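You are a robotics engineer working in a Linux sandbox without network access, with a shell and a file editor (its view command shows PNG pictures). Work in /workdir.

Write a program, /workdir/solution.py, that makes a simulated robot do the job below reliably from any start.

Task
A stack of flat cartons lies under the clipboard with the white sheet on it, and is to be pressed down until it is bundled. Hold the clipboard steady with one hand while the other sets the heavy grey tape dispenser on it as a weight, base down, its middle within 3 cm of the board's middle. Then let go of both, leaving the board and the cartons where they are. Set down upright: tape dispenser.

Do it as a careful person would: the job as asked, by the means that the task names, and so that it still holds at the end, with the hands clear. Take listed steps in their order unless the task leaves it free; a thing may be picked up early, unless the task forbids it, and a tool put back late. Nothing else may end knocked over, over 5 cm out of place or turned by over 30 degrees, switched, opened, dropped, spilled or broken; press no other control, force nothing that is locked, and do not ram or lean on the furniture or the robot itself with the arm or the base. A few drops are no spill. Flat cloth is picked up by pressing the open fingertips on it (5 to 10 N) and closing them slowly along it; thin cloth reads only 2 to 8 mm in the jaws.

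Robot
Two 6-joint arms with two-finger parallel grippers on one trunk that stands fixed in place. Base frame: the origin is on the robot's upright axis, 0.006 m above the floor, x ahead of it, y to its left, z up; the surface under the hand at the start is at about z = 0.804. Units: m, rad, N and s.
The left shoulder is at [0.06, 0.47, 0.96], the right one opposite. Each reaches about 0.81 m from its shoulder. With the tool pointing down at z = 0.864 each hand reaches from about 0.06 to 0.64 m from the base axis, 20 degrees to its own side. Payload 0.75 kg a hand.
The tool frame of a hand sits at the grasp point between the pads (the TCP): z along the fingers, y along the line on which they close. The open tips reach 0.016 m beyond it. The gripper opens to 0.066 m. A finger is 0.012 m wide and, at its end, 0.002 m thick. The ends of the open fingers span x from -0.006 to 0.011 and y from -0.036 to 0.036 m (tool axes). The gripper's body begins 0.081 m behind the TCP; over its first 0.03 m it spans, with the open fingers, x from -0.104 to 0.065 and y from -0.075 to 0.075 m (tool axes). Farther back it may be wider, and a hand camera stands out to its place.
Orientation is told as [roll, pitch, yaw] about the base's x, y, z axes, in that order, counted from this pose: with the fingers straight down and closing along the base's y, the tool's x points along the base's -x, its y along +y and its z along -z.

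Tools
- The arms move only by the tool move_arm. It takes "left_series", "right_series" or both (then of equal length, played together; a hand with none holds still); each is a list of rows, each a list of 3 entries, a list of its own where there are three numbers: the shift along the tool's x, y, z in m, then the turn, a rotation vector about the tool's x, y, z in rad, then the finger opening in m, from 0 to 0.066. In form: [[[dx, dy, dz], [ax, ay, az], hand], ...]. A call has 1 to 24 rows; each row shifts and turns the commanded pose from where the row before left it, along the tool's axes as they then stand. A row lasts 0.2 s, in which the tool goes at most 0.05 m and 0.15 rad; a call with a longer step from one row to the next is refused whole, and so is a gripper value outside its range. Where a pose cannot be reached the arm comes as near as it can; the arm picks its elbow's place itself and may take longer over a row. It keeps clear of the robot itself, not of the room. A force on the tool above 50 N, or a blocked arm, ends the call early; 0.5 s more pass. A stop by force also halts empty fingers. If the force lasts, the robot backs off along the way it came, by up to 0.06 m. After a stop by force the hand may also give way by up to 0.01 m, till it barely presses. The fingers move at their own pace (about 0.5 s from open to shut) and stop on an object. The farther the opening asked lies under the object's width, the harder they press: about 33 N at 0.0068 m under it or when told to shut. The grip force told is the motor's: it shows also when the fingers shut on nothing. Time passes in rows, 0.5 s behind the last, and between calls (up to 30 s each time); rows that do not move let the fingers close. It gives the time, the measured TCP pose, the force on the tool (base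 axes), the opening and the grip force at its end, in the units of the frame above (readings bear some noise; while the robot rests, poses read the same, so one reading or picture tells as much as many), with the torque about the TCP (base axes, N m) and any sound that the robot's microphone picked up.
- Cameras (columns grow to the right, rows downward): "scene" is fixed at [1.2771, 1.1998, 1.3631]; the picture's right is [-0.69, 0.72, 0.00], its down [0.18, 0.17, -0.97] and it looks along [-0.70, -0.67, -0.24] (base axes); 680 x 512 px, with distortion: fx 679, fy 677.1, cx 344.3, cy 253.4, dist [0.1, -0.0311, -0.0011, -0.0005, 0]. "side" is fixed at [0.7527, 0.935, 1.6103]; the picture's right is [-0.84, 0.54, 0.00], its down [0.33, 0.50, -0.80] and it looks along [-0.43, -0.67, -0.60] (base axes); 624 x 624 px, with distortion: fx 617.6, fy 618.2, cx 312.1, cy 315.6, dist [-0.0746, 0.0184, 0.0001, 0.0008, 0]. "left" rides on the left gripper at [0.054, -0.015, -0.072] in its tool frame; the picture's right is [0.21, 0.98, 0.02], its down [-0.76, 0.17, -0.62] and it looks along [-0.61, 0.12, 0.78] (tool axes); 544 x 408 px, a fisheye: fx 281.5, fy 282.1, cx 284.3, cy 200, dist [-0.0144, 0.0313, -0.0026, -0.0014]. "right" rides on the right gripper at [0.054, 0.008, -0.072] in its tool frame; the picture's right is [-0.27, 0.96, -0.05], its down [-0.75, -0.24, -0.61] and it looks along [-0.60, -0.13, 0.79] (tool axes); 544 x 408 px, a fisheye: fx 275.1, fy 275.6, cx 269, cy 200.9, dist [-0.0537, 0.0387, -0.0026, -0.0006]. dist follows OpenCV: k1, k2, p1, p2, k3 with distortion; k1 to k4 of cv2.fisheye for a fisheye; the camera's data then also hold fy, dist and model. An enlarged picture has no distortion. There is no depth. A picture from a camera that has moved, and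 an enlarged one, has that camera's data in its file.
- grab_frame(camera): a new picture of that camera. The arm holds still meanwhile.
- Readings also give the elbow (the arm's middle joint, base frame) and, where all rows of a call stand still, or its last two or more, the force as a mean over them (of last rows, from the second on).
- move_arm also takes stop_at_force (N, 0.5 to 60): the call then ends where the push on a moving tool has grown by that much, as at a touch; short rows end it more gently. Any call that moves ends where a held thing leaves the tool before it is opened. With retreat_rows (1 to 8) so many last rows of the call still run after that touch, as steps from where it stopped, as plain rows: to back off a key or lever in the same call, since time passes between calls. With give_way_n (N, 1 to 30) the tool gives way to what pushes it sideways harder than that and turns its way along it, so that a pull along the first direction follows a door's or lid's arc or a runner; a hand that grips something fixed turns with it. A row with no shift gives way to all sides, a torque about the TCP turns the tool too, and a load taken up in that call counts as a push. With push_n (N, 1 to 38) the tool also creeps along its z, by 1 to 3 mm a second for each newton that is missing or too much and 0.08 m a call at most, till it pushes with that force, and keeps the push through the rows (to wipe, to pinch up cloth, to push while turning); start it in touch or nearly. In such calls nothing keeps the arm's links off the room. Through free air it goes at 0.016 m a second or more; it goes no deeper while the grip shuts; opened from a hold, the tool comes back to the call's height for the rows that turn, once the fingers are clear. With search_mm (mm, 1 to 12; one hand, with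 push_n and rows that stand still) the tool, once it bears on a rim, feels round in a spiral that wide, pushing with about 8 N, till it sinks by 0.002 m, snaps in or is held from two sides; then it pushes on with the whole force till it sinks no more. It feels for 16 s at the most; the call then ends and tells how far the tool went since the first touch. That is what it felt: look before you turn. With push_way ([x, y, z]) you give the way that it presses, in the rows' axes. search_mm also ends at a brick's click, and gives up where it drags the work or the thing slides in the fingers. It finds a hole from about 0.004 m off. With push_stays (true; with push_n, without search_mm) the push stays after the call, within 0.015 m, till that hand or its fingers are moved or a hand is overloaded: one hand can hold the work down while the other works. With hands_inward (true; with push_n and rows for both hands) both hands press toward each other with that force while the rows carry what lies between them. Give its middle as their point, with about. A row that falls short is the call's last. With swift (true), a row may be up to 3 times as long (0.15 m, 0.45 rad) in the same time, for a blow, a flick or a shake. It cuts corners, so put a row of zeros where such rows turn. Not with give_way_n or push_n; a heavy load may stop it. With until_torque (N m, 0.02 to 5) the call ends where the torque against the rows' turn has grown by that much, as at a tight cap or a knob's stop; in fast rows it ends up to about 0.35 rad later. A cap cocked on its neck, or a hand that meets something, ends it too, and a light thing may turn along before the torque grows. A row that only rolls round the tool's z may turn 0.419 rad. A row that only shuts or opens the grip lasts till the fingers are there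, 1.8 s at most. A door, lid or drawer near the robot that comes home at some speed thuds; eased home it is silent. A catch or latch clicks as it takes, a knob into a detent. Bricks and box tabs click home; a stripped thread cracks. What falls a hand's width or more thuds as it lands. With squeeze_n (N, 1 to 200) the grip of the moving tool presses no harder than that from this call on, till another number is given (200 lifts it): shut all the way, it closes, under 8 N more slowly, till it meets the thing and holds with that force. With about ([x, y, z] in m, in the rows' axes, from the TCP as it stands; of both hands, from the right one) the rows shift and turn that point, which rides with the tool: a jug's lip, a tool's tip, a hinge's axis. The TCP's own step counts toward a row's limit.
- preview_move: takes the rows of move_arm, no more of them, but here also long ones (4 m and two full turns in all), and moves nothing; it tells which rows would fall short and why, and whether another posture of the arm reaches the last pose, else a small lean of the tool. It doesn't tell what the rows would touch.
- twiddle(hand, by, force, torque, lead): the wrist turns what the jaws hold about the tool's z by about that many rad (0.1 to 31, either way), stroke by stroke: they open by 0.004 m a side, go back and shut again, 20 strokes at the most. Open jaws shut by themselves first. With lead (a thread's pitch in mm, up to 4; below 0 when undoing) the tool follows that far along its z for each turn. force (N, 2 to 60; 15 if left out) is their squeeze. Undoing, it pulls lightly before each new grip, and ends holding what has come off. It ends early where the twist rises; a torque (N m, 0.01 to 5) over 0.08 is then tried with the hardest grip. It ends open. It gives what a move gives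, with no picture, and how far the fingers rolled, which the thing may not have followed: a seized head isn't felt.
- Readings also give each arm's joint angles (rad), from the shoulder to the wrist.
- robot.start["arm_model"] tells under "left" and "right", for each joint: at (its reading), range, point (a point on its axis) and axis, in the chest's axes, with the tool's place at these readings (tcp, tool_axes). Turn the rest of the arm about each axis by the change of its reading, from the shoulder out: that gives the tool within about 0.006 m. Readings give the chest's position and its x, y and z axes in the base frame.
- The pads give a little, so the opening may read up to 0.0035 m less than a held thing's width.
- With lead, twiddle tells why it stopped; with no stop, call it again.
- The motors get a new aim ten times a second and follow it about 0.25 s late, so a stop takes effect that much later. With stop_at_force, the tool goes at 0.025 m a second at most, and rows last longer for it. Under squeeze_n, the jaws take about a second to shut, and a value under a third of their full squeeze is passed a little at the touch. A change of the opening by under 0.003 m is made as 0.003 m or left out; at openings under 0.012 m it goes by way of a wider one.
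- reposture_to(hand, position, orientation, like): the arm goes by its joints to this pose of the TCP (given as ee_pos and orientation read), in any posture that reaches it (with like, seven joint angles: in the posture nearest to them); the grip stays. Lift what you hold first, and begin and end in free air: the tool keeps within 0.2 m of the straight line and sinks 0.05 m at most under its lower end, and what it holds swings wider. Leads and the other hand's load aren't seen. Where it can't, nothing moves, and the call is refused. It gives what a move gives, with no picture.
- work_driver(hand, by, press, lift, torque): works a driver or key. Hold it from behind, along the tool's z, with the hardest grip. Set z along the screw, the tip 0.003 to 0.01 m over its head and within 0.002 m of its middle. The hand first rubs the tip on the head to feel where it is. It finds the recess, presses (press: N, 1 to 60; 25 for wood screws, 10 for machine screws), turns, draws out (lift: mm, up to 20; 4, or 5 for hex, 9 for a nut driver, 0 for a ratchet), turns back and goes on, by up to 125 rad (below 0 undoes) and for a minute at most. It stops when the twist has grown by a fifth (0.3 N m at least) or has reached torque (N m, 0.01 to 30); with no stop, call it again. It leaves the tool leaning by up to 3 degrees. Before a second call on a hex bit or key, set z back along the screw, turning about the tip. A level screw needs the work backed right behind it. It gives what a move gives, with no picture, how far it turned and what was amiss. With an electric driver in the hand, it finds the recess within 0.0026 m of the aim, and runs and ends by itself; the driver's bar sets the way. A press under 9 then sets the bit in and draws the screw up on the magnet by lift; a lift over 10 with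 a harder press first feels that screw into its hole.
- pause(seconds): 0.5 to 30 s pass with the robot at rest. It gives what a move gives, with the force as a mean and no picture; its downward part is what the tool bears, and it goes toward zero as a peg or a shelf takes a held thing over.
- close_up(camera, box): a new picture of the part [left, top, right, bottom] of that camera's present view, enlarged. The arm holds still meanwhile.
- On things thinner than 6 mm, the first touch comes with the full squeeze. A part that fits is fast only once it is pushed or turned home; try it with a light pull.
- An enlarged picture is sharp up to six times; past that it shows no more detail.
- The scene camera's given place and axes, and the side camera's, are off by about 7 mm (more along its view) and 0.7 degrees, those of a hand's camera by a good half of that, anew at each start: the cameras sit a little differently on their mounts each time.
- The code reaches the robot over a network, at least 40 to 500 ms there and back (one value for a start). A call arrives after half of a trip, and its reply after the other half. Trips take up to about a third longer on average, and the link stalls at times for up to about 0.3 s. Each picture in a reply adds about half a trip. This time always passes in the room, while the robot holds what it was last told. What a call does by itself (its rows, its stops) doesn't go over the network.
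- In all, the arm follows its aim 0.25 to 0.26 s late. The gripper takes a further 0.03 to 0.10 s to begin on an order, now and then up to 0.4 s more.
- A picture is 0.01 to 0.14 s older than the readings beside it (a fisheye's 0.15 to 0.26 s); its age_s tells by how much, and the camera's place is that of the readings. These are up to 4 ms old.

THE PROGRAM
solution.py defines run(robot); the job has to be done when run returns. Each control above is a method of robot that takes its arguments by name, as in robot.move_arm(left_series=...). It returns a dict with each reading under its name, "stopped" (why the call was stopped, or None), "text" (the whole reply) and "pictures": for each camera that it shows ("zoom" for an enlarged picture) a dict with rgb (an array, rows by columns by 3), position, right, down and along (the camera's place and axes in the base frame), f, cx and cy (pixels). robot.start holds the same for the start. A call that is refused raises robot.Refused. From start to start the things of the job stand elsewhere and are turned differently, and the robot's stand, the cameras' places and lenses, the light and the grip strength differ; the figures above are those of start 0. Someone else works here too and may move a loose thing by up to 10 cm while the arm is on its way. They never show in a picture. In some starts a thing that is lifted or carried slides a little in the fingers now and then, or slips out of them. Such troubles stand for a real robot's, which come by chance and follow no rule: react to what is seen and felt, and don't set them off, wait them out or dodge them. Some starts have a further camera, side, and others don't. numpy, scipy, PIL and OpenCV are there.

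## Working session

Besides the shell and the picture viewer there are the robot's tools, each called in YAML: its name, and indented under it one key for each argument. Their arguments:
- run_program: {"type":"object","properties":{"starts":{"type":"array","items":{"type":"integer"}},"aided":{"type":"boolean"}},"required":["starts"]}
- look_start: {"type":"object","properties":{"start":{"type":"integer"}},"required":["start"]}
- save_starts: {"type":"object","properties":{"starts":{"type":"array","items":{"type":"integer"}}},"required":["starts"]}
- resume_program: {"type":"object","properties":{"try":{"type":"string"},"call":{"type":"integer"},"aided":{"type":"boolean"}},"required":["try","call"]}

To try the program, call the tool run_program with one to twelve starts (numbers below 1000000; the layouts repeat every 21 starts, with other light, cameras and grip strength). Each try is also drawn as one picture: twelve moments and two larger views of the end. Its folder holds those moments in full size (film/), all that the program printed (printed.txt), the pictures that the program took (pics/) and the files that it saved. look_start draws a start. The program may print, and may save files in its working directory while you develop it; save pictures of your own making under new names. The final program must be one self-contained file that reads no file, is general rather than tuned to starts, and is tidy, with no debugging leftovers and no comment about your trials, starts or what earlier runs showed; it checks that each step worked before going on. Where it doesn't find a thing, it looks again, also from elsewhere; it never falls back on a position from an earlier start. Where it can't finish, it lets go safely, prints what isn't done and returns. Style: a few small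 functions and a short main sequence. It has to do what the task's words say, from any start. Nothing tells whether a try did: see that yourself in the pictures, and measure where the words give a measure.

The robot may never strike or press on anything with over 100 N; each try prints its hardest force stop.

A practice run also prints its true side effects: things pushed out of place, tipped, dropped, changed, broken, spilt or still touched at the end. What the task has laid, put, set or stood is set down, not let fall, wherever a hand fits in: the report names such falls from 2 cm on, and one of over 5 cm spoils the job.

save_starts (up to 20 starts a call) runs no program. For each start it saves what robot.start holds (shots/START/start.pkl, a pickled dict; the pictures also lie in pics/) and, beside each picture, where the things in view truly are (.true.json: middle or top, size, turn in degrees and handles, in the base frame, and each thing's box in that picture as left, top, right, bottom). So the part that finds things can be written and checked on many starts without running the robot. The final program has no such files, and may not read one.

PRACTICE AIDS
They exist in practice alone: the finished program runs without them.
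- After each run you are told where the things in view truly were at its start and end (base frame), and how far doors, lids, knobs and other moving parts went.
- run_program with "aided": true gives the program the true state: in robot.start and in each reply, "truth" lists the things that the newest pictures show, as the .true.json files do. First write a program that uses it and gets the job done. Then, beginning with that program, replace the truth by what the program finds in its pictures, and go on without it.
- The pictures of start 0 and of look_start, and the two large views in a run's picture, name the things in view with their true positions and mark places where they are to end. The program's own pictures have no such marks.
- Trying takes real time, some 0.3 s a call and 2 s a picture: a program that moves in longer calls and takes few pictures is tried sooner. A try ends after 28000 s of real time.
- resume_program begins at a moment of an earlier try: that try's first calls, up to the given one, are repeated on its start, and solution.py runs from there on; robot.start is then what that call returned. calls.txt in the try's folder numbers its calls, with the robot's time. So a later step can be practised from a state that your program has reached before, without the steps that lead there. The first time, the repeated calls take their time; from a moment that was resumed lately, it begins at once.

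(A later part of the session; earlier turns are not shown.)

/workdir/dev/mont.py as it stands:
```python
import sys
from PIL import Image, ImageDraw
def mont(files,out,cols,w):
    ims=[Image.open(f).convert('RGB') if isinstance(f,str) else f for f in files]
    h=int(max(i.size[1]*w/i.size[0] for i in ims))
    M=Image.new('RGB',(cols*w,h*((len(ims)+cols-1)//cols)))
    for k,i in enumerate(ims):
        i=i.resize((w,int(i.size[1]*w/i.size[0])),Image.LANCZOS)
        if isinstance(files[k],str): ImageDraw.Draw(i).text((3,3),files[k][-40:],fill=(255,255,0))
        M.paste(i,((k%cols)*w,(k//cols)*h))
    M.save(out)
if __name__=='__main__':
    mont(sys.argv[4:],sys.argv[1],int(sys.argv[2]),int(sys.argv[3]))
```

View /workdir/dev/scene.png

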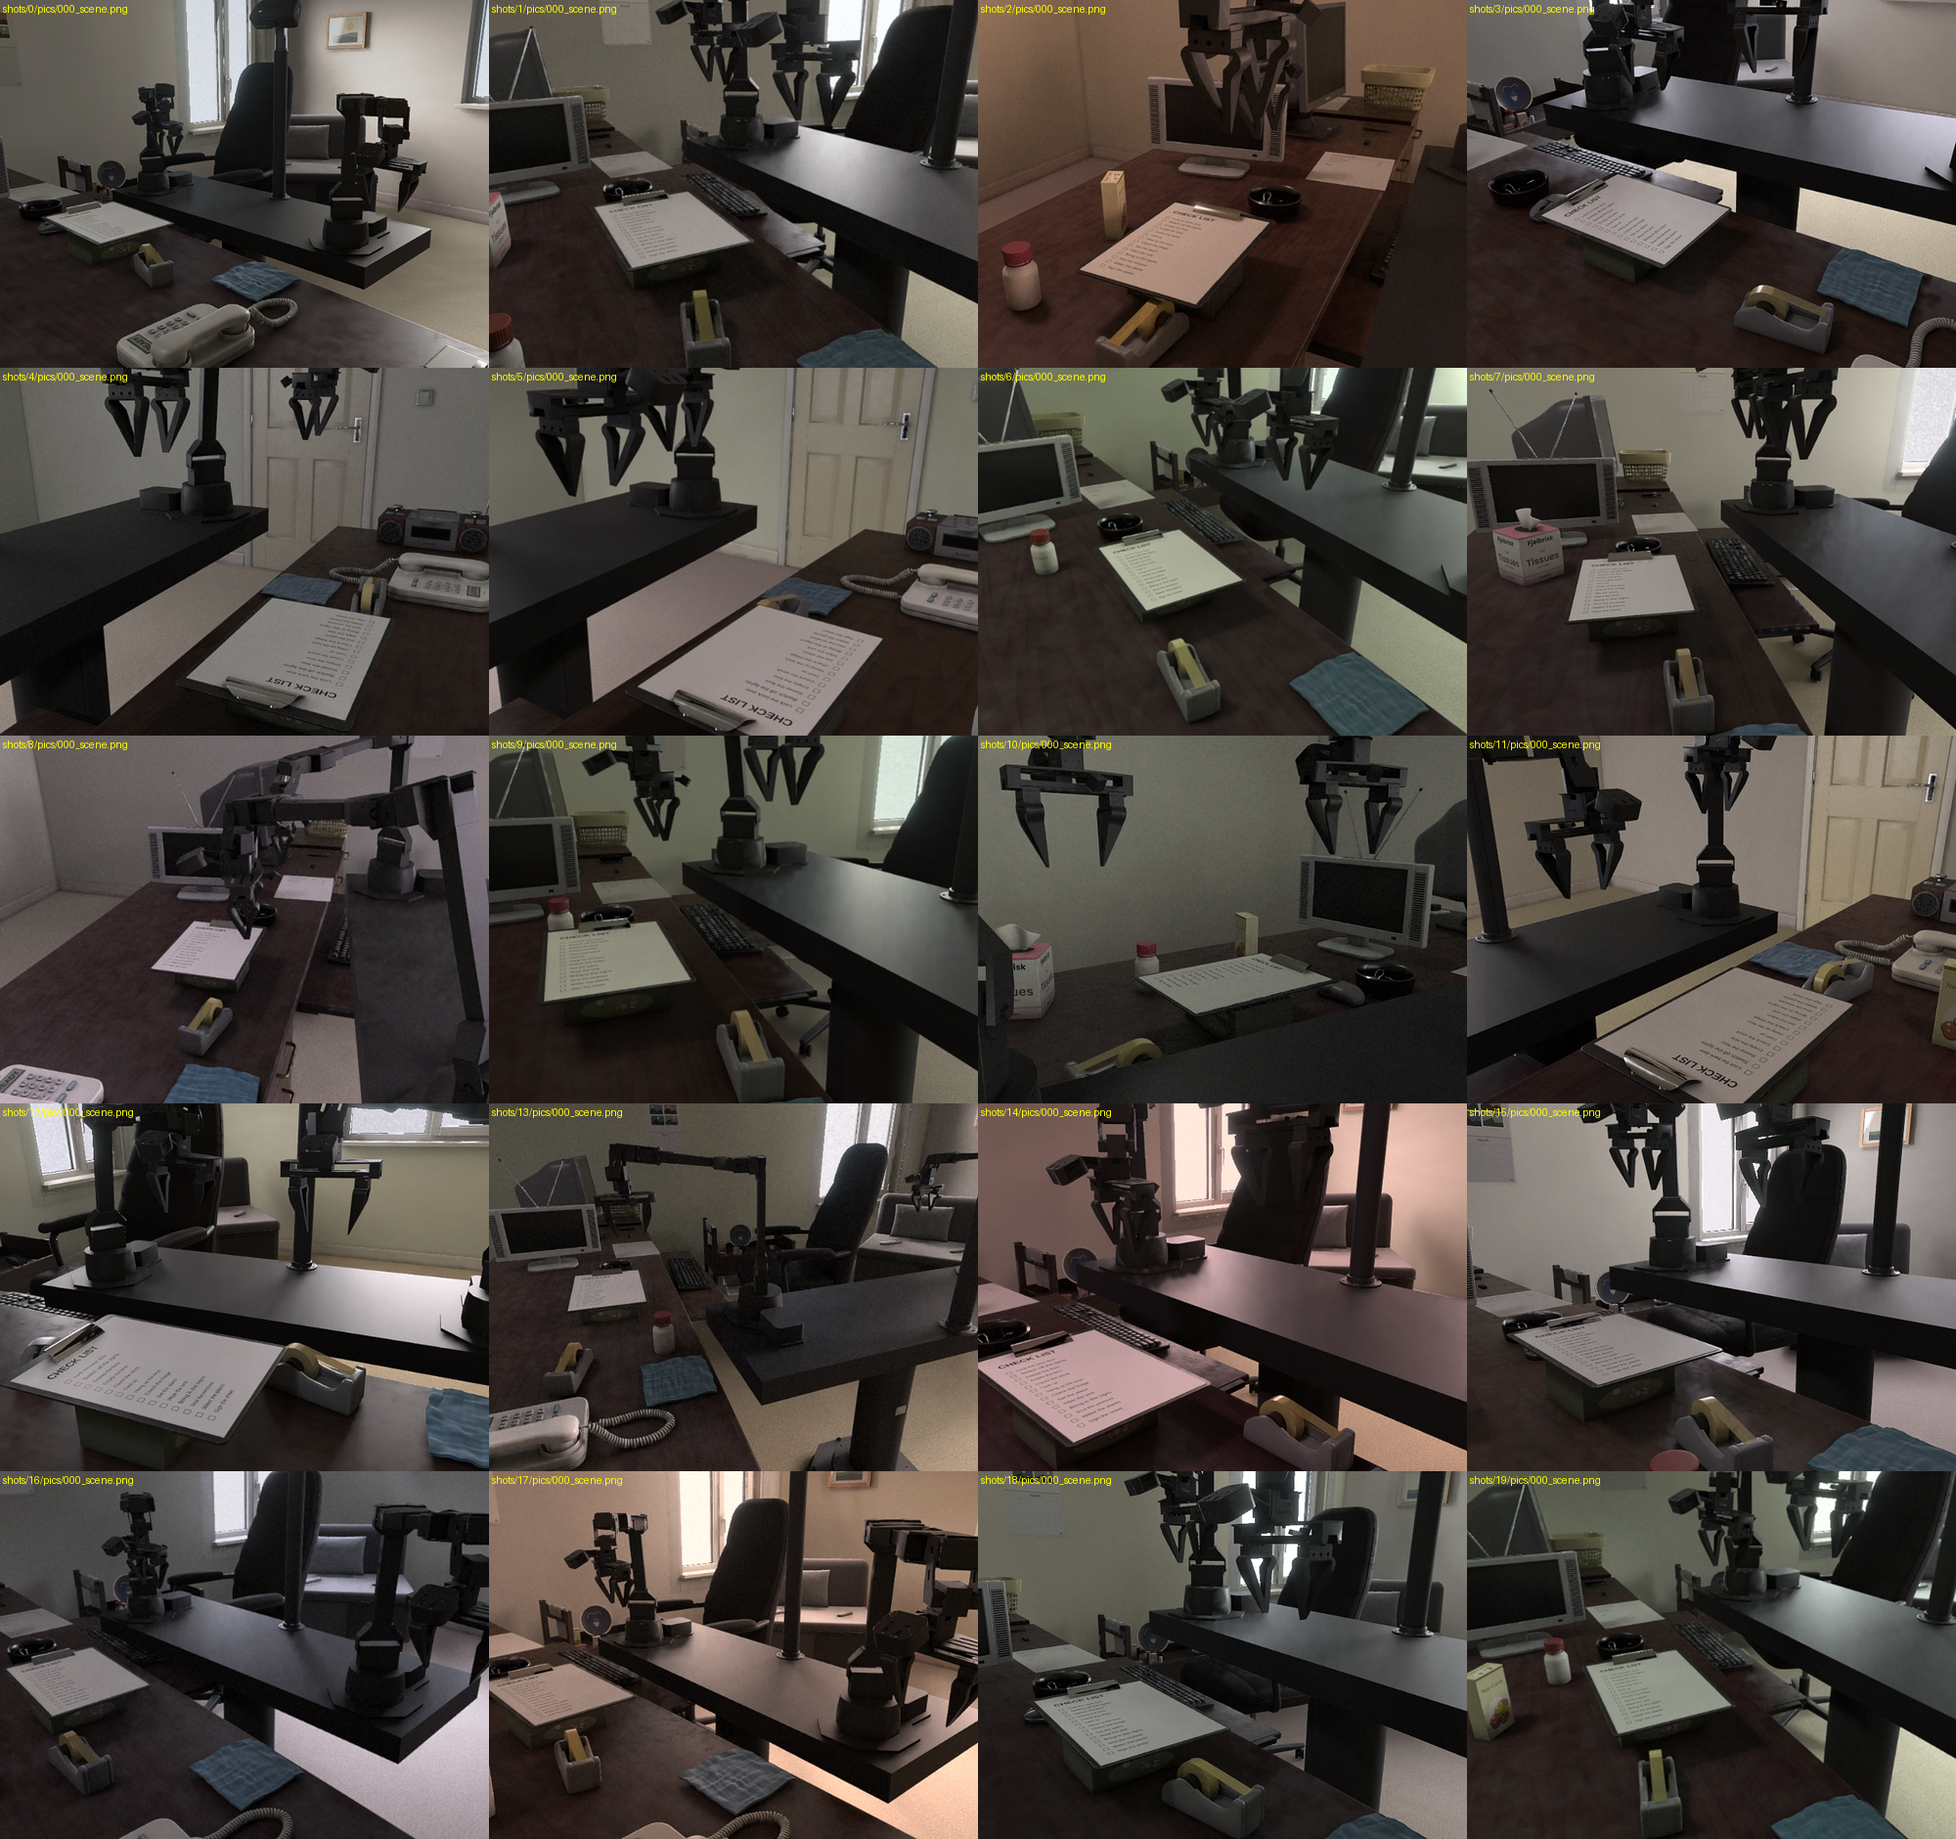

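View /workdir/dev/side.png

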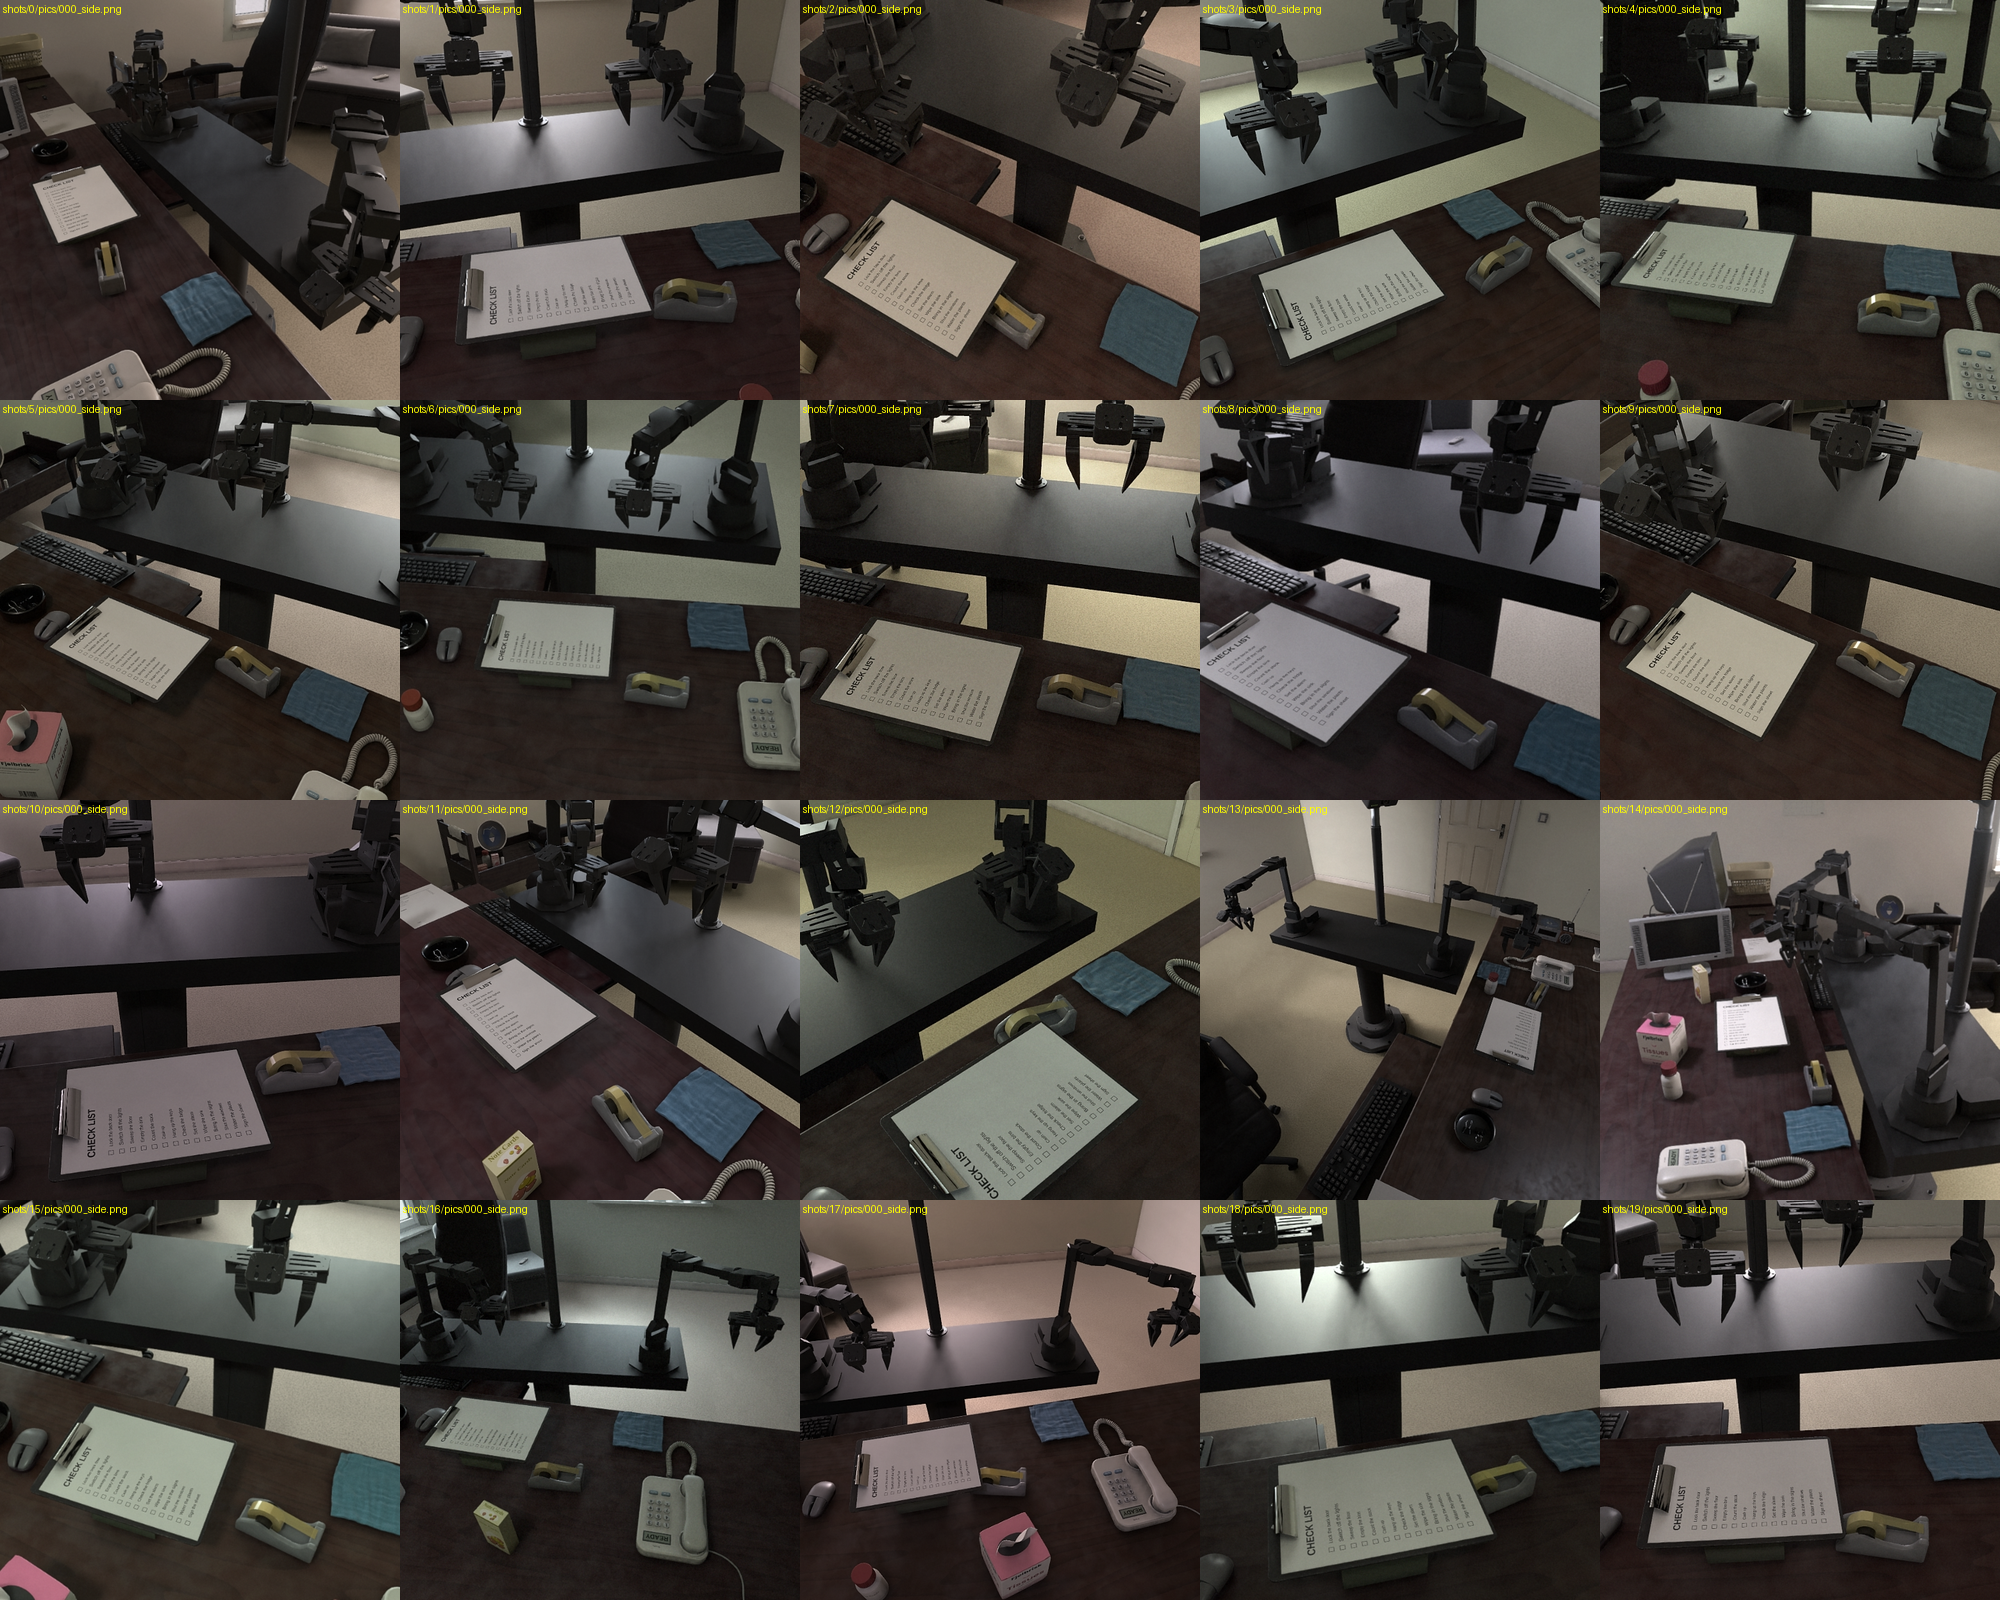

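save_starts:
  starts: [20,21,22,23,24,25,26,27,28,29,30,31,32,33,34,35,36,37,38,39]

```text
shots/20: start.pkl, pics/000_scene.true.json, pics/000_right.true.json, pics/000_left.true.json, pics/000_side.true.json
shots/21: start.pkl, pics/000_scene.true.json, pics/000_right.true.json, pics/000_left.true.json, pics/000_side.true.json
shots/22: start.pkl, pics/000_scene.true.json, pics/000_right.true.json, pics/000_left.true.json, pics/000_side.true.json
shots/23: start.pkl, pics/000_scene.true.json, pics/000_right.true.json, pics/000_left.true.json, pics/000_side.true.json
shots/24: start.pkl, pics/000_scene.true.json, pics/000_right.true.json, pics/000_left.true.json, pics/000_side.true.json
shots/25: start.pkl, pics/000_scene.true.json, pics/000_right.true.json, pics/000_left.true.json, pics/000_side.true.json
shots/26: start.pkl, pics/000_scene.true.json, pics/000_right.true.json, pics/000_left.true.json, pics/000_side.true.json
shots/27: start.pkl, pics/000_scene.true.json, pics/000_right.true.json, pics/000_left.true.json, pics/000_side.true.json
shots/28: start.pkl, pics/000_scene.true.json, pics/000_right.true.json, pics/000_left.true.json, pics/000_side.true.json
shots/29: start.pkl, pics/000_scene.true.json, pics/000_right.true.json, pics/000_left.true.json, pics/000_side.true.json
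shots/30: start.pkl, pics/000_scene.true.json, pics/000_right.true.json, pics/000_left.true.json, pics/000_side.true.json
shots/31: start.pkl, pics/000_scene.true.json, pics/000_right.true.json, pics/000_left.true.json, pics/000_side.true.json
shots/32: start.pkl, pics/000_scene.true.json, pics/000_right.true.json, pics/000_left.true.json, pics/000_side.true.json
shots/33: start.pkl, pics/000_scene.true.json, pics/000_right.true.json, pics/000_left.true.json, pics/000_side.true.json
shots/34: start.pkl, pics/000_scene.true.json, pics/000_right.true.json, pics/000_left.true.json, pics/000_side.true.json
shots/35: start.pkl, pics/000_scene.true.json, pics/000_right.true.json, pics/000_left.true.json, pics/000_side.true.json
shots/36: start.pkl, pics/000_scene.true.json, pics/000_right.true.json, pics/000_left.true.json, pics/000_side.true.json
shots/37: start.pkl, pics/000_scene.true.json, pics/000_right.true.json, pics/000_left.true.json, pics/000_side.true.json
shots/38: start.pkl, pics/000_scene.true.json, pics/000_right.true.json, pics/000_left.true.json, pics/000_side.true.json
shots/39: start.pkl, pics/000_scene.true.json, pics/000_right.true.json, pics/000_left.true.json, pics/000_side.true.json
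```

```bash
cd /workdir; cat > dev/summ2.py <<'E'
import pickle,json,glob,sys,numpy as np,os
ss=sorted([int(a) for a in os.listdir('shots')],key=lambda s:(s%21,s))
if len(sys.argv)>1: ss=[s for s in ss if s>=int(sys.argv[1])]
for s in ss:
    d=pickle.load(open(f'shots/{s}/start.pkl','rb'))
    T={}
    for f in glob.glob(f'shots/{s}/pics/*.true.json'):
        for t in json.load(open(f))['things']: T[t['name']]=t
    D=T['tape dispenser'];C=T['clipboard']
    print(s%21,s,'side' in d['pictures'],'D',D['centre'],D['size'][1],D['yaw'],'C',C['centre'],C['size'][1],C['yaw'],np.round(d['pictures']['scene']['position'],2))
E
python3 dev/summ2.py
python3 - <<'E'
import json,sys
sys.path.insert(0,'dev')
from mont import mont
from PIL import Image
import numpy as np
ims=[]
for s,c in [(1,'side'),(8,'side'),(19,'side'),(3,'scene'),(12,'scene'),(14,'scene'),(18,'scene'),(7,'scene'),(2,'side'),(2,'scene'),(4,'scene'),(9,'side')]:
    T={t['name']:t for t in json.load(open(f'shots/{s}/pics/000_{c}.true.json'))['things']}
    b=T['tape dispenser']['box'];cx=(b[0]+b[2])/2;cy=(b[1]+b[3])/2
    im=Image.open(f'shots/{s}/pics/000_{c}.png').crop((cx-100,cy-75,cx+100,cy+75))
    ims.append(Image.fromarray((255*(np.array(im)/255.)**0.6).astype('uint8')))
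mont(ims,'dev/a.png',4,480)
E
```

```text
0 0 True D [0.545, 0.167, 0.843] 0.063 -105.0 C [0.526, -0.071, 0.911] 0.345 178.0 [1.28 1.2  1.36]
0 21 True D [0.545, 0.167, 0.843] 0.063 -105.0 C [0.526, -0.071, 0.911] 0.345 178.0 [0.98 0.55 1.16]
1 1 True D [0.531, 0.169, 0.759] 0.056 -111.0 C [0.477, -0.081, 0.82] 0.307 175.0 [0.77 0.66 1.15]
1 22 True D [0.531, 0.169, 0.759] 0.056 -111.0 C [0.477, -0.081, 0.82] 0.307 175.0 [ 1.12 -0.06  1.21]
2 2 True D [0.467, 0.111, 0.728] 0.053 -98.0 C [0.49, -0.049, 0.786] 0.295 179.0 [0.14 0.59 1.17]
2 23 True D [0.467, 0.111, 0.728] 0.053 -98.0 C [0.49, -0.049, 0.786] 0.295 179.0 [0.8  0.54 1.1 ]
3 3 True D [0.502, 0.246, 0.737] 0.054 -83.0 C [0.451, -0.073, 0.795] 0.298 178.0 [1.   0.42 1.23]
3 24 True D [0.502, 0.246, 0.737] 0.054 -83.0 C [0.451, -0.073, 0.795] 0.298 178.0 [0.86 0.61 1.2 ]
4 4 True D [0.518, 0.33, 0.736] 0.055 -85.0 C [0.496, -0.031, 0.796] 0.302 -179.0 [ 0.7  -0.61  1.12]
4 25 True D [0.518, 0.33, 0.736] 0.055 -85.0 C [0.496, -0.032, 0.796] 0.302 -180.0 [ 0.67 -0.58  1.22]
5 5 True D [0.421, 0.156, 0.747] 0.055 -105.0 C [0.516, -0.088, 0.806] 0.303 175.0 [ 0.73 -0.6   1.13]
5 26 True D [0.421, 0.156, 0.747] 0.055 -105.0 C [0.516, -0.088, 0.806] 0.303 175.0 [1.16 0.72 1.13]
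6 6 True D [0.591, 0.304, 0.741] 0.055 -91.0 C [0.524, 0.043, 0.801] 0.304 -177.0 [0.78 0.77 1.21]
6 27 True D [0.591, 0.304, 0.741] 0.055 -91.0 C [0.524, 0.043, 0.801] 0.304 -177.0 [ 1.08 -0.21  1.23]
7 7 True D [0.456, 0.188, 0.746] 0.056 -94.0 C [0.508, -0.08, 0.806] 0.306 176.0 [0.57 0.71 1.13]
7 28 True D [0.456, 0.188, 0.746] 0.056 -94.0 C [0.508, -0.08, 0.806] 0.306 176.0 [0.08 0.65 1.1 ]
8 8 True D [0.473, 0.126, 0.735] 0.054 -106.0 C [0.512, -0.108, 0.794] 0.298 174.0 [0.25 0.95 1.33]
8 29 True D [0.473, 0.126, 0.735] 0.054 -106.0 C [0.512, -0.108, 0.794] 0.298 174.0 [0.97 0.85 1.22]
9 9 True D [0.372, 0.166, 0.748] 0.055 -102.0 C [0.488, -0.103, 0.807] 0.302 173.0 [0.64 0.65 1.11]
9 30 True D [0.372, 0.166, 0.748] 0.055 -102.0 C [0.488, -0.103, 0.807] 0.302 173.0 [1.02 0.81 1.2 ]
10 10 True D [0.375, 0.253, 0.722] 0.054 -86.0 C [0.487, 0.004, 0.781] 0.297 -176.0 [-0.24  0.46  1.07]
10 31 True D [0.375, 0.253, 0.722] 0.054 -86.0 C [0.487, 0.004, 0.781] 0.297 -176.0 [0.94 0.44 1.16]
11 11 True D [0.505, 0.322, 0.829] 0.06 -99.0 C [0.518, -0.033, 0.894] 0.334 -178.0 [ 0.9  -0.51  1.26]
11 32 True D [0.505, 0.322, 0.829] 0.06 -99.0 C [0.518, -0.033, 0.894] 0.334 -178.0 [ 0.98 -0.43  1.29]
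12 12 True D [0.378, 0.166, 0.852] 0.062 -104.0 C [0.538, -0.04, 0.92] 0.344 179.0 [1.06 0.3  1.27]
12 33 True D [0.378, 0.166, 0.852] 0.062 -104.0 C [0.538, -0.04, 0.92] 0.344 179.0 [1.06 0.34 1.2 ]
13 13 True D [0.039, 0.99, 0.802] 0.06 -17.0 C [0.38, 0.878, 0.866] 0.329 -93.0 [-0.83  0.89  1.31]
13 34 True D [0.039, 0.99, 0.802] 0.06 -17.0 C [0.38, 0.878, 0.866] 0.329 -93.0 [ 1.3  -0.29  1.27]
14 14 True D [0.29, 0.217, 0.765] 0.056 -88.0 C [0.472, -0.03, 0.827] 0.311 -178.0 [0.78 0.59 1.14]
14 35 True D [0.29, 0.217, 0.765] 0.056 -88.0 C [0.472, -0.03, 0.827] 0.311 -178.0 [ 0.84 -0.42  1.18]
15 15 True D [0.551, 0.149, 0.753] 0.056 -106.0 C [0.525, -0.114, 0.814] 0.309 174.0 [0.97 0.53 1.05]
15 36 True D [0.551, 0.149, 0.753] 0.056 -106.0 C [0.525, -0.114, 0.814] 0.309 174.0 [ 0.8  -0.62  1.22]
16 16 True D [0.662, 0.179, 0.825] 0.061 -91.0 C [0.546, -0.051, 0.891] 0.334 175.0 [1.   0.98 1.36]
16 37 True D [0.662, 0.179, 0.825] 0.061 -91.0 C [0.546, -0.051, 0.891] 0.334 175.0 [0.94 1.   1.37]
17 17 True D [0.587, 0.156, 0.831] 0.061 -102.0 C [0.539, -0.061, 0.897] 0.336 -177.0 [0.92 1.01 1.31]
17 38 True D [0.587, 0.156, 0.831] 0.061 -102.0 C [0.539, -0.061, 0.897] 0.336 -177.0 [0.51 1.17 1.2 ]
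18 18 True D [0.459, 0.153, 0.723] 0.054 -73.0 C [0.499, -0.041, 0.781] 0.297 -178.0 [0.77 0.62 1.05]
18 39 True D [0.459, 0.154, 0.723] 0.054 -73.0 C [0.499, -0.04, 0.781] 0.297 -178.0 [ 1.03 -0.21  1.18]
19 19 True D [0.596, 0.143, 0.754] 0.055 -107.0 C [0.522, -0.073, 0.814] 0.305 177.0 [0.77 0.65 1.19]
20 20 True D [0.577, 0.188, 0.833] 0.061 -87.0 C [0.557, -0.168, 0.899] 0.336 -179.0 [1.02 0.89 1.41]
```

View /workdir/dev/a.png

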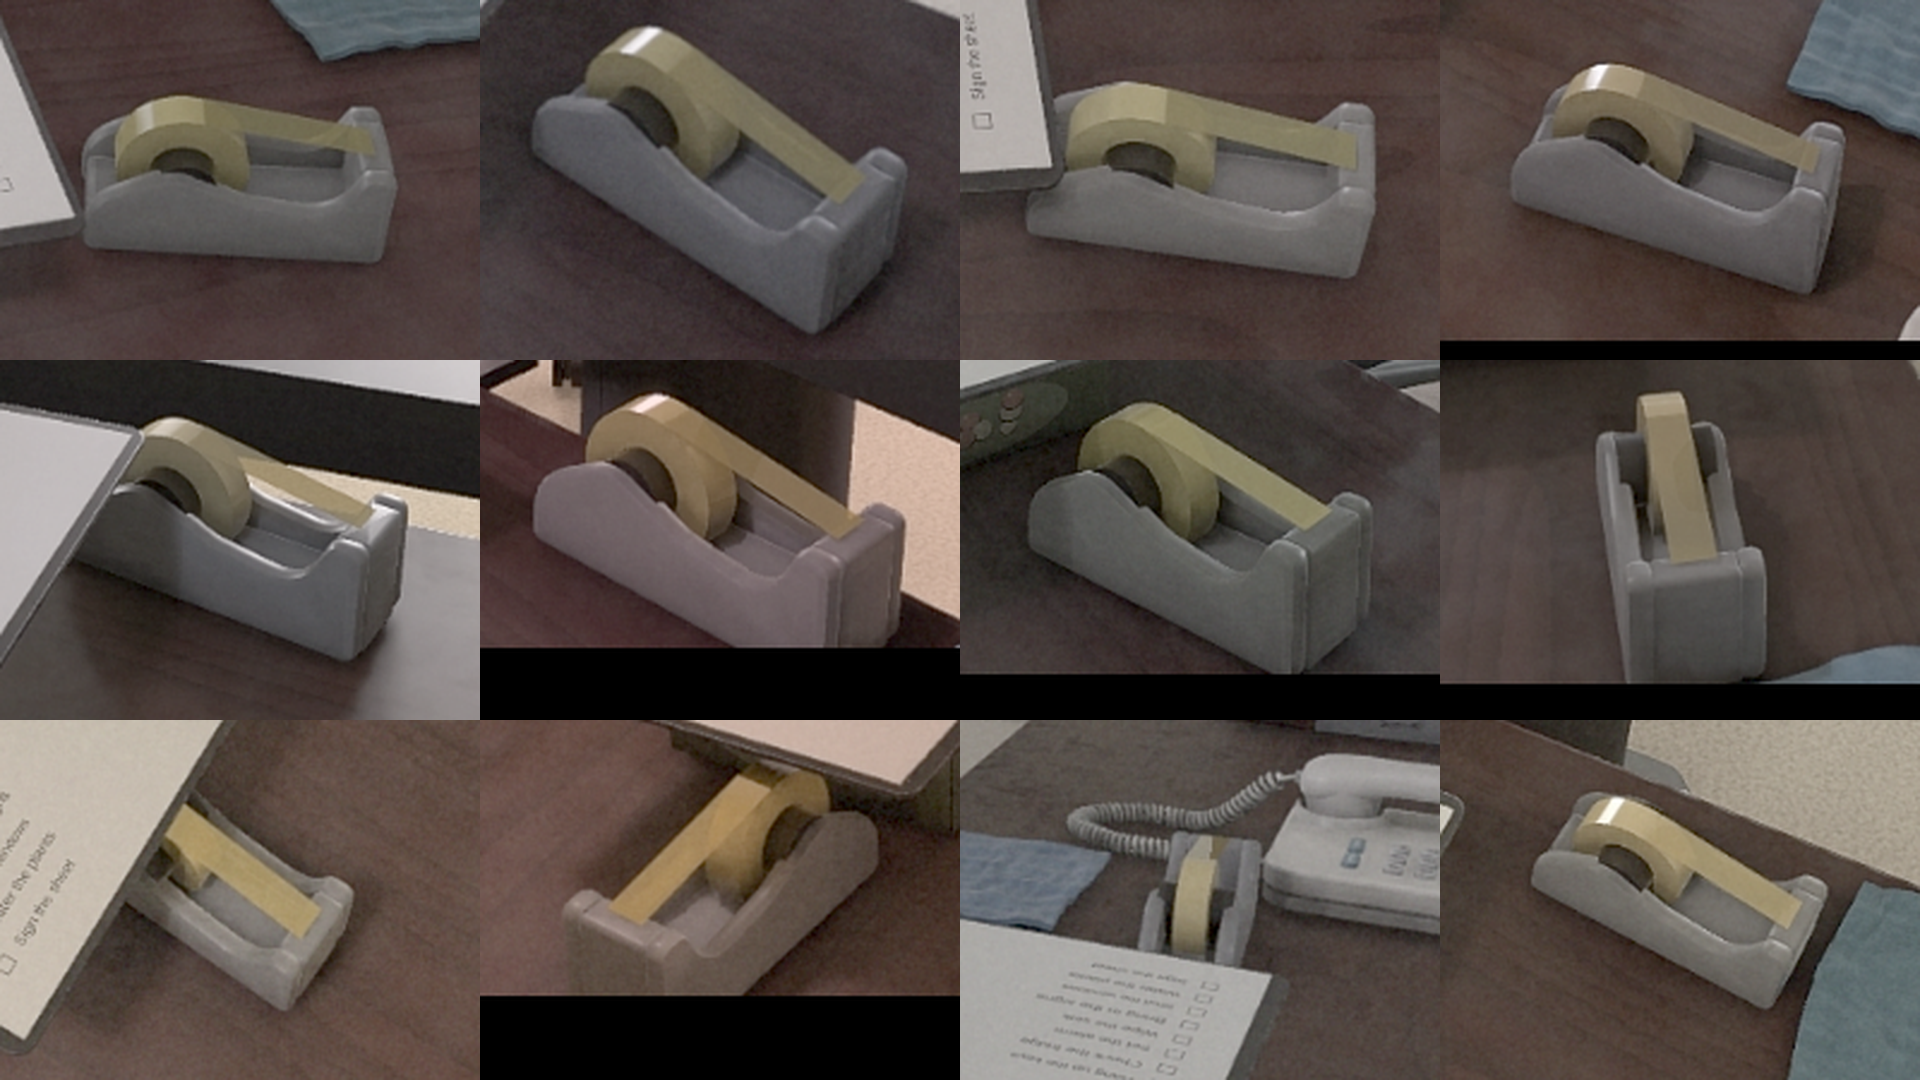

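```bash
cd /workdir; cat > dev/base.py <<'E'
import pickle
import numpy as np
import cv2
from scipy.spatial.transform import Rotation as Rot

DOWN = np.diag([-1.0, 1.0, -1.0])
UP = np.array([0, 0, 1.0])
LOG = []


def heading(a):
    return np.array([np.cos(a), np.sin(a), 0.0])


def aim(yaw, tilt):
    return Rot.from_euler("yz", [-tilt, yaw]).as_matrix() @ DOWN


class Hand:
    def __init__(self, robot, side):
        self.robot, self.side, self.last = robot, side, robot.start
        self.p, self.R = self.pose()
        self.opening = self.last[side + "_width"]

    def pose(self):
        return (np.array(self.last[self.side + "_ee_pos"]),
                Rot.from_euler("xyz", self.last[self.side + "_orientation"]).as_matrix() @ DOWN)

    def move(self, p=None, R=None, opening=None, step=0.04, turn=0.13, rest=0, tag="", **kw):
        p = self.p if p is None else np.array(p, float)
        R = self.R if R is None else R
        if opening is not None:
            self.opening = opening
        rv = Rot.from_matrix(self.R.T @ R).as_rotvec()
        n = int(max(1, np.ceil(np.linalg.norm(p - self.p) / step), np.ceil(np.linalg.norm(rv) / turn)))
        rows = []
        for k in range(n):
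            Rk = self.R @ Rot.from_rotvec(rv * k / n).as_matrix()
            rows.append([(Rk.T @ (p - self.p) / n).tolist(), (rv / n).tolist(), self.opening])
        rows += [[[0, 0, 0], [0, 0, 0], self.opening]] * rest
        for k in range(0, len(rows), 24):
            self.last = self.robot.move_arm(**{self.side + "_series": rows[k:k + 24]}, **kw)
            if self.last["stopped"]:
                break
        self.p, self.R = p, R
        q, S = self.pose()
        r = self.last
        print(tag, self.side, "t", r["time"], "err", np.round((q - p) * 1000, 1), np.round(np.degrees(Rot.from_matrix(S @ R.T).as_rotvec()), 1),
              "F", r[self.side + "_force"], "w", r[self.side + "_width"], r[self.side + "_gripper_force"], "q", np.round(r[self.side + "_joint angles"], 2), r["stopped"], list(r.get("pictures", {})))
        LOG.append((tag, self.side, p, R, r))
        if r["stopped"]:
            self.p, self.R = q, S
        return r


def snap(robot, cam, tag="", box=None):
    r = robot.grab_frame(camera=cam) if box is None else robot.close_up(camera=cam, box=[int(b) for b in box])
    LOG.append((tag, cam, None, None, r))
    return r


def truth(r, name):
    T = r["truth"]
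    T = T["things"] if isinstance(T, dict) else T
    for t in T:
        if t["name"] == name:
            return t


def project(pic, pts):
    c = (np.asarray(pts, float) - pic["position"]) @ np.array([pic["right"], pic["down"], pic["along"]]).T
    k = pic.get("dist", np.zeros(5))
    if pic.get("model") == "fisheye":
        r = np.hypot(c[..., 0], c[..., 1]) + 1e-12
        t = np.arctan2(r, c[..., 2])
        g = t * (1 + k[0] * t**2 + k[1] * t**4 + k[2] * t**6 + k[3] * t**8) / r
        x, y = c[..., 0] * g, c[..., 1] * g
    else:
        a, b = c[..., 0] / c[..., 2], c[..., 1] / c[..., 2]
        r2 = a * a + b * b
        g = 1 + k[0] * r2 + k[1] * r2**2 + k[4] * r2**3
        x = a * g + 2 * k[2] * a * b + k[3] * (r2 + 2 * a * a)
        y = b * g + 2 * k[3] * a * b + k[2] * (r2 + 2 * b * b)
    return np.stack([x * pic["f"] + pic["cx"], y * pic.get("fy", pic["f"]) + pic["cy"]], -1)


def zoom(robot, cam, p, half, tag=""):
    pic = robot.start["pictures"][cam]
    u = project(pic, p)
    h = half * pic["f"] / np.linalg.norm(p - pic["position"])
    H, W = pic["rgb"].shape[:2]
    return snap(robot, cam, tag, [max(0, u[0] - h), max(0, u[1] - h), min(W, u[0] + h), min(H, u[1] + h)])


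def run(robot):
    try:
        main(robot)
    finally:
        pickle.dump((robot.start, LOG), open("log.pkl", "wb"))

E
cat > dev/e1.py <<'E'
def main(robot):
    L, R = Hand(robot, "left"), Hand(robot, "right")
    D, C = truth(robot.start, "tape dispenser"), truth(robot.start, "clipboard")
    d, c = np.array(D["centre"]), np.array(C["centre"])
    dy, cy = np.radians(D["yaw"]), np.radians(C["yaw"] + 90)
    clip = c + heading(cy) * C["size"][1] * 0.43
    zoom(robot, "side", clip, 0.08, "clip")
    zoom(robot, "scene", clip, 0.08, "clip")
    zoom(robot, "scene", c - UP * 0.04, 0.15, "stack")
    zoom(robot, "scene", d, 0.1, "disp")
    r = zoom(robot, "side", d, 0.1, "disp")
    print({k: v for k, v in r.items() if k not in ("pictures", "truth")}, {k: v for k, v in r["pictures"]["zoom"].items() if k != "rgb"})
    r = R.move(rest=2, tag="still")
    print(r["text"])
    R.move(rest=2, tag="still")
    R.move(clip + [-0.1, 0, 0.1], aim(0, 0), tag="over")
    snap(robot, "right")
    R.move(clip + [-0.09, 0, 0.04], aim(0, 0.5), tag="near")
    snap(robot, "right")
    R.move(clip + [-0.1, 0, 0.12], aim(0, 0), tag="up")
    L.move(d + [0, 0, 0.18] - heading(dy) * 0.1, aim(dy, 0), tag="over")
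    snap(robot, "left")
    L.move(d + [0, 0, 0.09] - heading(dy) * 0.09, aim(dy, 0.8), tag="tilt")
    snap(robot, "left")
    L.move(d + [0, 0, 0.045] - heading(dy) * 0.09, aim(dy, 0.8), tag="low")
    snap(robot, "left")
    side = heading(dy + np.pi / 2)
    for k in [1, 1, 1, 1, -1, -1, -1, -1, -1, -1]:
        L.move(L.p + side * 0.002 * k, tag="lat")
E
cat dev/base.py dev/e1.py > solution.py
```

```text
(no output)
```

run_program:
  starts: [22]
  aided: true

```text
start 22: the program ran to its end; ended at 24 s after 28 calls; force stops 0; side effects: the hand isn't clear of tape dispenser; picture: runs/003_start22/film.png
truly, at the start (base frame, m): tape dispenser middle [0.531, 0.169, 0.759], turned -111.0 degrees; clipboard middle [0.477, -0.081, 0.82], turned 175.0 degrees; puzzle box middle [0.477, -0.081, 0.758], turned 175.0 degrees; computer mouse middle [0.467, -0.341, 0.742], turned -103.0 degrees; left mouse button middle [0.492, -0.333, 0.745], slid to -0.0 (shut 0.0, open 0.001); mouse wheel middle [0.492, -0.347, 0.746], turned to 0.0 degrees (shut 0.0, open 360.0); right mouse button middle [0.486, -0.36, 0.745], slid to -0.0 (shut 0.0, open 0.001); second binder clip lever middle [0.403, -0.456, 0.748], turned to -0.0 degrees (shut 0.0, open 38.0); first binder clip lever middle [0.442, -0.458, 0.748], turned to -0.0 degrees (shut 0.0, open 38.0); binder clip middle [0.403, -0.451, 0.738], turned 1.0 degrees; black dish middle [0.422, -0.457, 0.745], turned 175.0 degrees; blue screen cloth middle [0.374, 0.347, 0.728], its own corners [[0.456, 0.417, 0.728], [0.308, 0.428, 0.728], [0.297, 0.282, 0.728], [0.443, 0.271, 0.727]], 100% lying open; binder clip middle [0.442, -0.463, 0.738], turned -177.0 degrees; keyboard esc key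 middle [0.164, -0.385, 0.663], slid to -0.0 (shut 0.0, open 0.003)
truly, at the end (base frame, m): tape dispenser middle [0.53, 0.221, 0.759], turned -111.0 degrees; clipboard middle [0.477, -0.081, 0.82], turned 175.0 degrees; telephone flash key middle [0.616, 0.387, 0.759], slid to -0.0 (shut 0.0, open 0.002); telephone hash key middle [0.642, 0.38, 0.759], slid to -0.0 (shut 0.0, open 0.002); telephone number nine key middle [0.661, 0.379, 0.759], slid to -0.0 (shut 0.0, open 0.002); telephone number zero key middle [0.644, 0.4, 0.759], slid to -0.0 (shut 0.0, open 0.002); telephone redial key middle [0.618, 0.417, 0.759], slid to -0.0 (shut 0.0, open 0.002); telephone number six key middle [0.68, 0.377, 0.759], slid to -0.0 (shut 0.0, open 0.002); telephone number eight key middle [0.663, 0.398, 0.759], slid to -0.0 (shut 0.0, open 0.002); telephone star key middle [0.645, 0.42, 0.759], slid to -0.0 (shut 0.0, open 0.002); telephone number three key middle [0.7, 0.376, 0.759], slid to -0.0 (shut 0.0, open 0.002); telephone number five key middle [0.682, 0.397, 0.759], slid to -0.0 (shut 0.0, open 0.002); telephone number seven key middle [0.665, 0.418, 0.759], slid to -0.0 (shut 0.0, open 0.002); telephone number four key middle [0.684, 0.416, 0.759], slid to -0.0 (shut 0.0, open 0.002); blue screen cloth middle [0.374, 0.347, 0.728], its own corners [[0.456, 0.417, 0.728], [0.308, 0.428, 0.728], [0.297, 0.282, 0.728], [0.443, 0.271, 0.727]], 100% lying open; telephone middle [0.666, 0.433, 0.745], turned -95.0 degrees
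truly, parts that move: left mouse button slides from 0 (shut) to 1 (open) mm: -0 at the start, -0 to -0 on the way, -0 at the end; mouse wheel turns from 0 (shut) to 360 (open) degrees: 0 at the start, 0 to 0 on the way, 0 at the end; right mouse button slides from 0 (shut) to 1 (open) mm: -0 at the start, -0 to -0 on the way, -0 at the end; second binder clip lever turns from 0 (shut) to 38 (open) degrees: -0 at the start, -0 to -0 on the way, -0 at the end; first binder clip lever turns from 0 (shut) to 38 (open) degrees: -0 at the start, -0 to -0 on the way, -0 at the end; keyboard esc key slides from 0 (shut) to 3 (open) mm: -0 at the start, -0 to -0 on the way, -0 at the end; keyboard tick key slides from 0 (shut) to 3 (open) mm: -0 at the start, -0 to -0 on the way, -0 at the end; keyboard f one key slides from 0 (shut) to 3 (open) mm: -0 at the start, -0 to -0 on the way, -0 at the end
's z of: [2.269, -3.665]
chest position: [-0.0001, 0.0001, 0.96]
chest axes: [[1.0, 0.0, 0.0], [0.0, 1.0, 0.0], [0.0, 0.0, 1.0]]
still right t 3.6 err [0.2 0.2 0. ] [-0.  -0.1  0. ] F [5.4, 3.6, 3.8] w 0.066 0.0 q [0.73 0.21 0.   1.47 0.   1.47 0.73] None []
over right t 4.9 err [1.  0.8 8.2] [ 0.5 -0.4  0.1] F [3.6, 5.1, 5.8] w 0.066 0.0 q [0.7  0.21 0.   1.75 0.   1.18 0.7 ] None []
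near right t 6.5 err [2.9 0.1 3.6] [ 0.5  0.2 -0.8] F [6.0, 5.8, 2.3] w 0.066 0.0 q [ 0.86  0.2   0.    2.11 -0.69  0.6   1.4 ] None []
up right t 8.1 err [-0.5 -0.4 -2.4] [ 0.  -0.7  0.1] F [-10.9, -9.0, -3.5] w 0.066 0.1 q [ 0.7   0.19  0.    1.74 -0.01  1.2   0.7 ] None []
over left t 11.7 err [-2.8 -0.6  0.6] [-0.4  0.   0.2] F [-26.5, 10.7, -5.8] w 0.066 0.1 q [ 0.39  0.73  0.    0.85  0.01  1.56 -1.55] None []
tilt left t 13.9 err [-0.5 -2.1  1.4] [-0.2 -0.1  0.1] F [-15.3, 1.4, 1.9] w 0.066 0.1 q [ 0.15  0.94  0.    0.97  0.78  1.48 -1.96] None []
low left t 15.2 err [-1.4 -2.6  2.5] [-0.6  0.4 -0. ] F [-16.2, 2.7, 5.0] w 0.066 0.0 q [ 0.15  1.02  0.    0.97  0.8   1.43 -2.02] None []
lat left t 16.2 err [-2.8 -2.   1.1] [-0.6  0.4 -0. ] F [-24.3, 3.8, 5.3] w 0.066 0.0 q [ 0.15  1.02  0.    0.97  0.8   1.43 -2.02] None []
lat left t 17.0 err [-1.6 -1.7  0.3] [-0.6  0.1  0. ] F [-26.3, 4.2, 4.3] w 0.066 0.0 q [ 0.15  1.03  0.    0.95  0.8   1.44 -2.02] None []
lat left t 17.9 err [-1.7 -1.2  0.7] [-0.7  0.1  0.3] F [-26.5, 2.9, 3.8] w 0.066 0.1 q [ 0.15  1.04  0.    0.93  0.8   1.44 -2.01] None []
lat left t 18.7 err [-0.8 -1.2  0.7] [-0.7  0.1  0.4] F [-26.7, 4.2, 3.9] w 0.066 0.0 q [ 0.15  1.05  0.    0.91  0.8   1.44 -2.  ] None []
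lat left t 19.5 err [ 0.2 -1.8 -0.2] [-0.7  0.3  0.1] F [11.9, -1.2, 1.4] w 0.066 0.2 q [ 0.15  1.05  0.    0.91  0.8   1.45 -2.  ] None []
lat left t 20.4 err [ 1.1 -1.8 -1.8] [-1.2  0.7  0.6] F [26.6, -3.9, 1.9] w 0.0655 0.1 q [ 0.15  1.05  0.    0.92  0.81  1.44 -2.  ] None []
lat left t 21.2 err [ 1.6 -2.  -1.8] [-1.2  0.6  0.9] F [28.3, -3.3, 1.1] w 0.0653 0.1 q [ 0.15  1.04  0.    0.94  0.81  1.44 -2.01] None []
lat left t 22.0 err [-1.2 -1.4 -7.3] [-0.8  1.1  0.3] F [19.5, -1.5, -2.9] w 0.066 0.1 q [ 0.15  1.04  0.    0.96  0.8   1.43 -2.02] None []
lat left t 22.8 err [ -2.5  -1.7 -11.8] [-0.6  1.6  0.3] F [23.6, -3.9, -6.7] w 0.066 0.1 q [ 0.15  1.04  0.    0.98  0.8   1.43 -2.03] None []
lat left t 23.7 err [ -4.8  -1.6 -17.1] [-0.6  2.1  0.2] F [27.3, -2.9, -8.5] w 0.066 0.2 q [ 0.15  1.04  0.    1.    0.8   1.42 -2.04] None []
```

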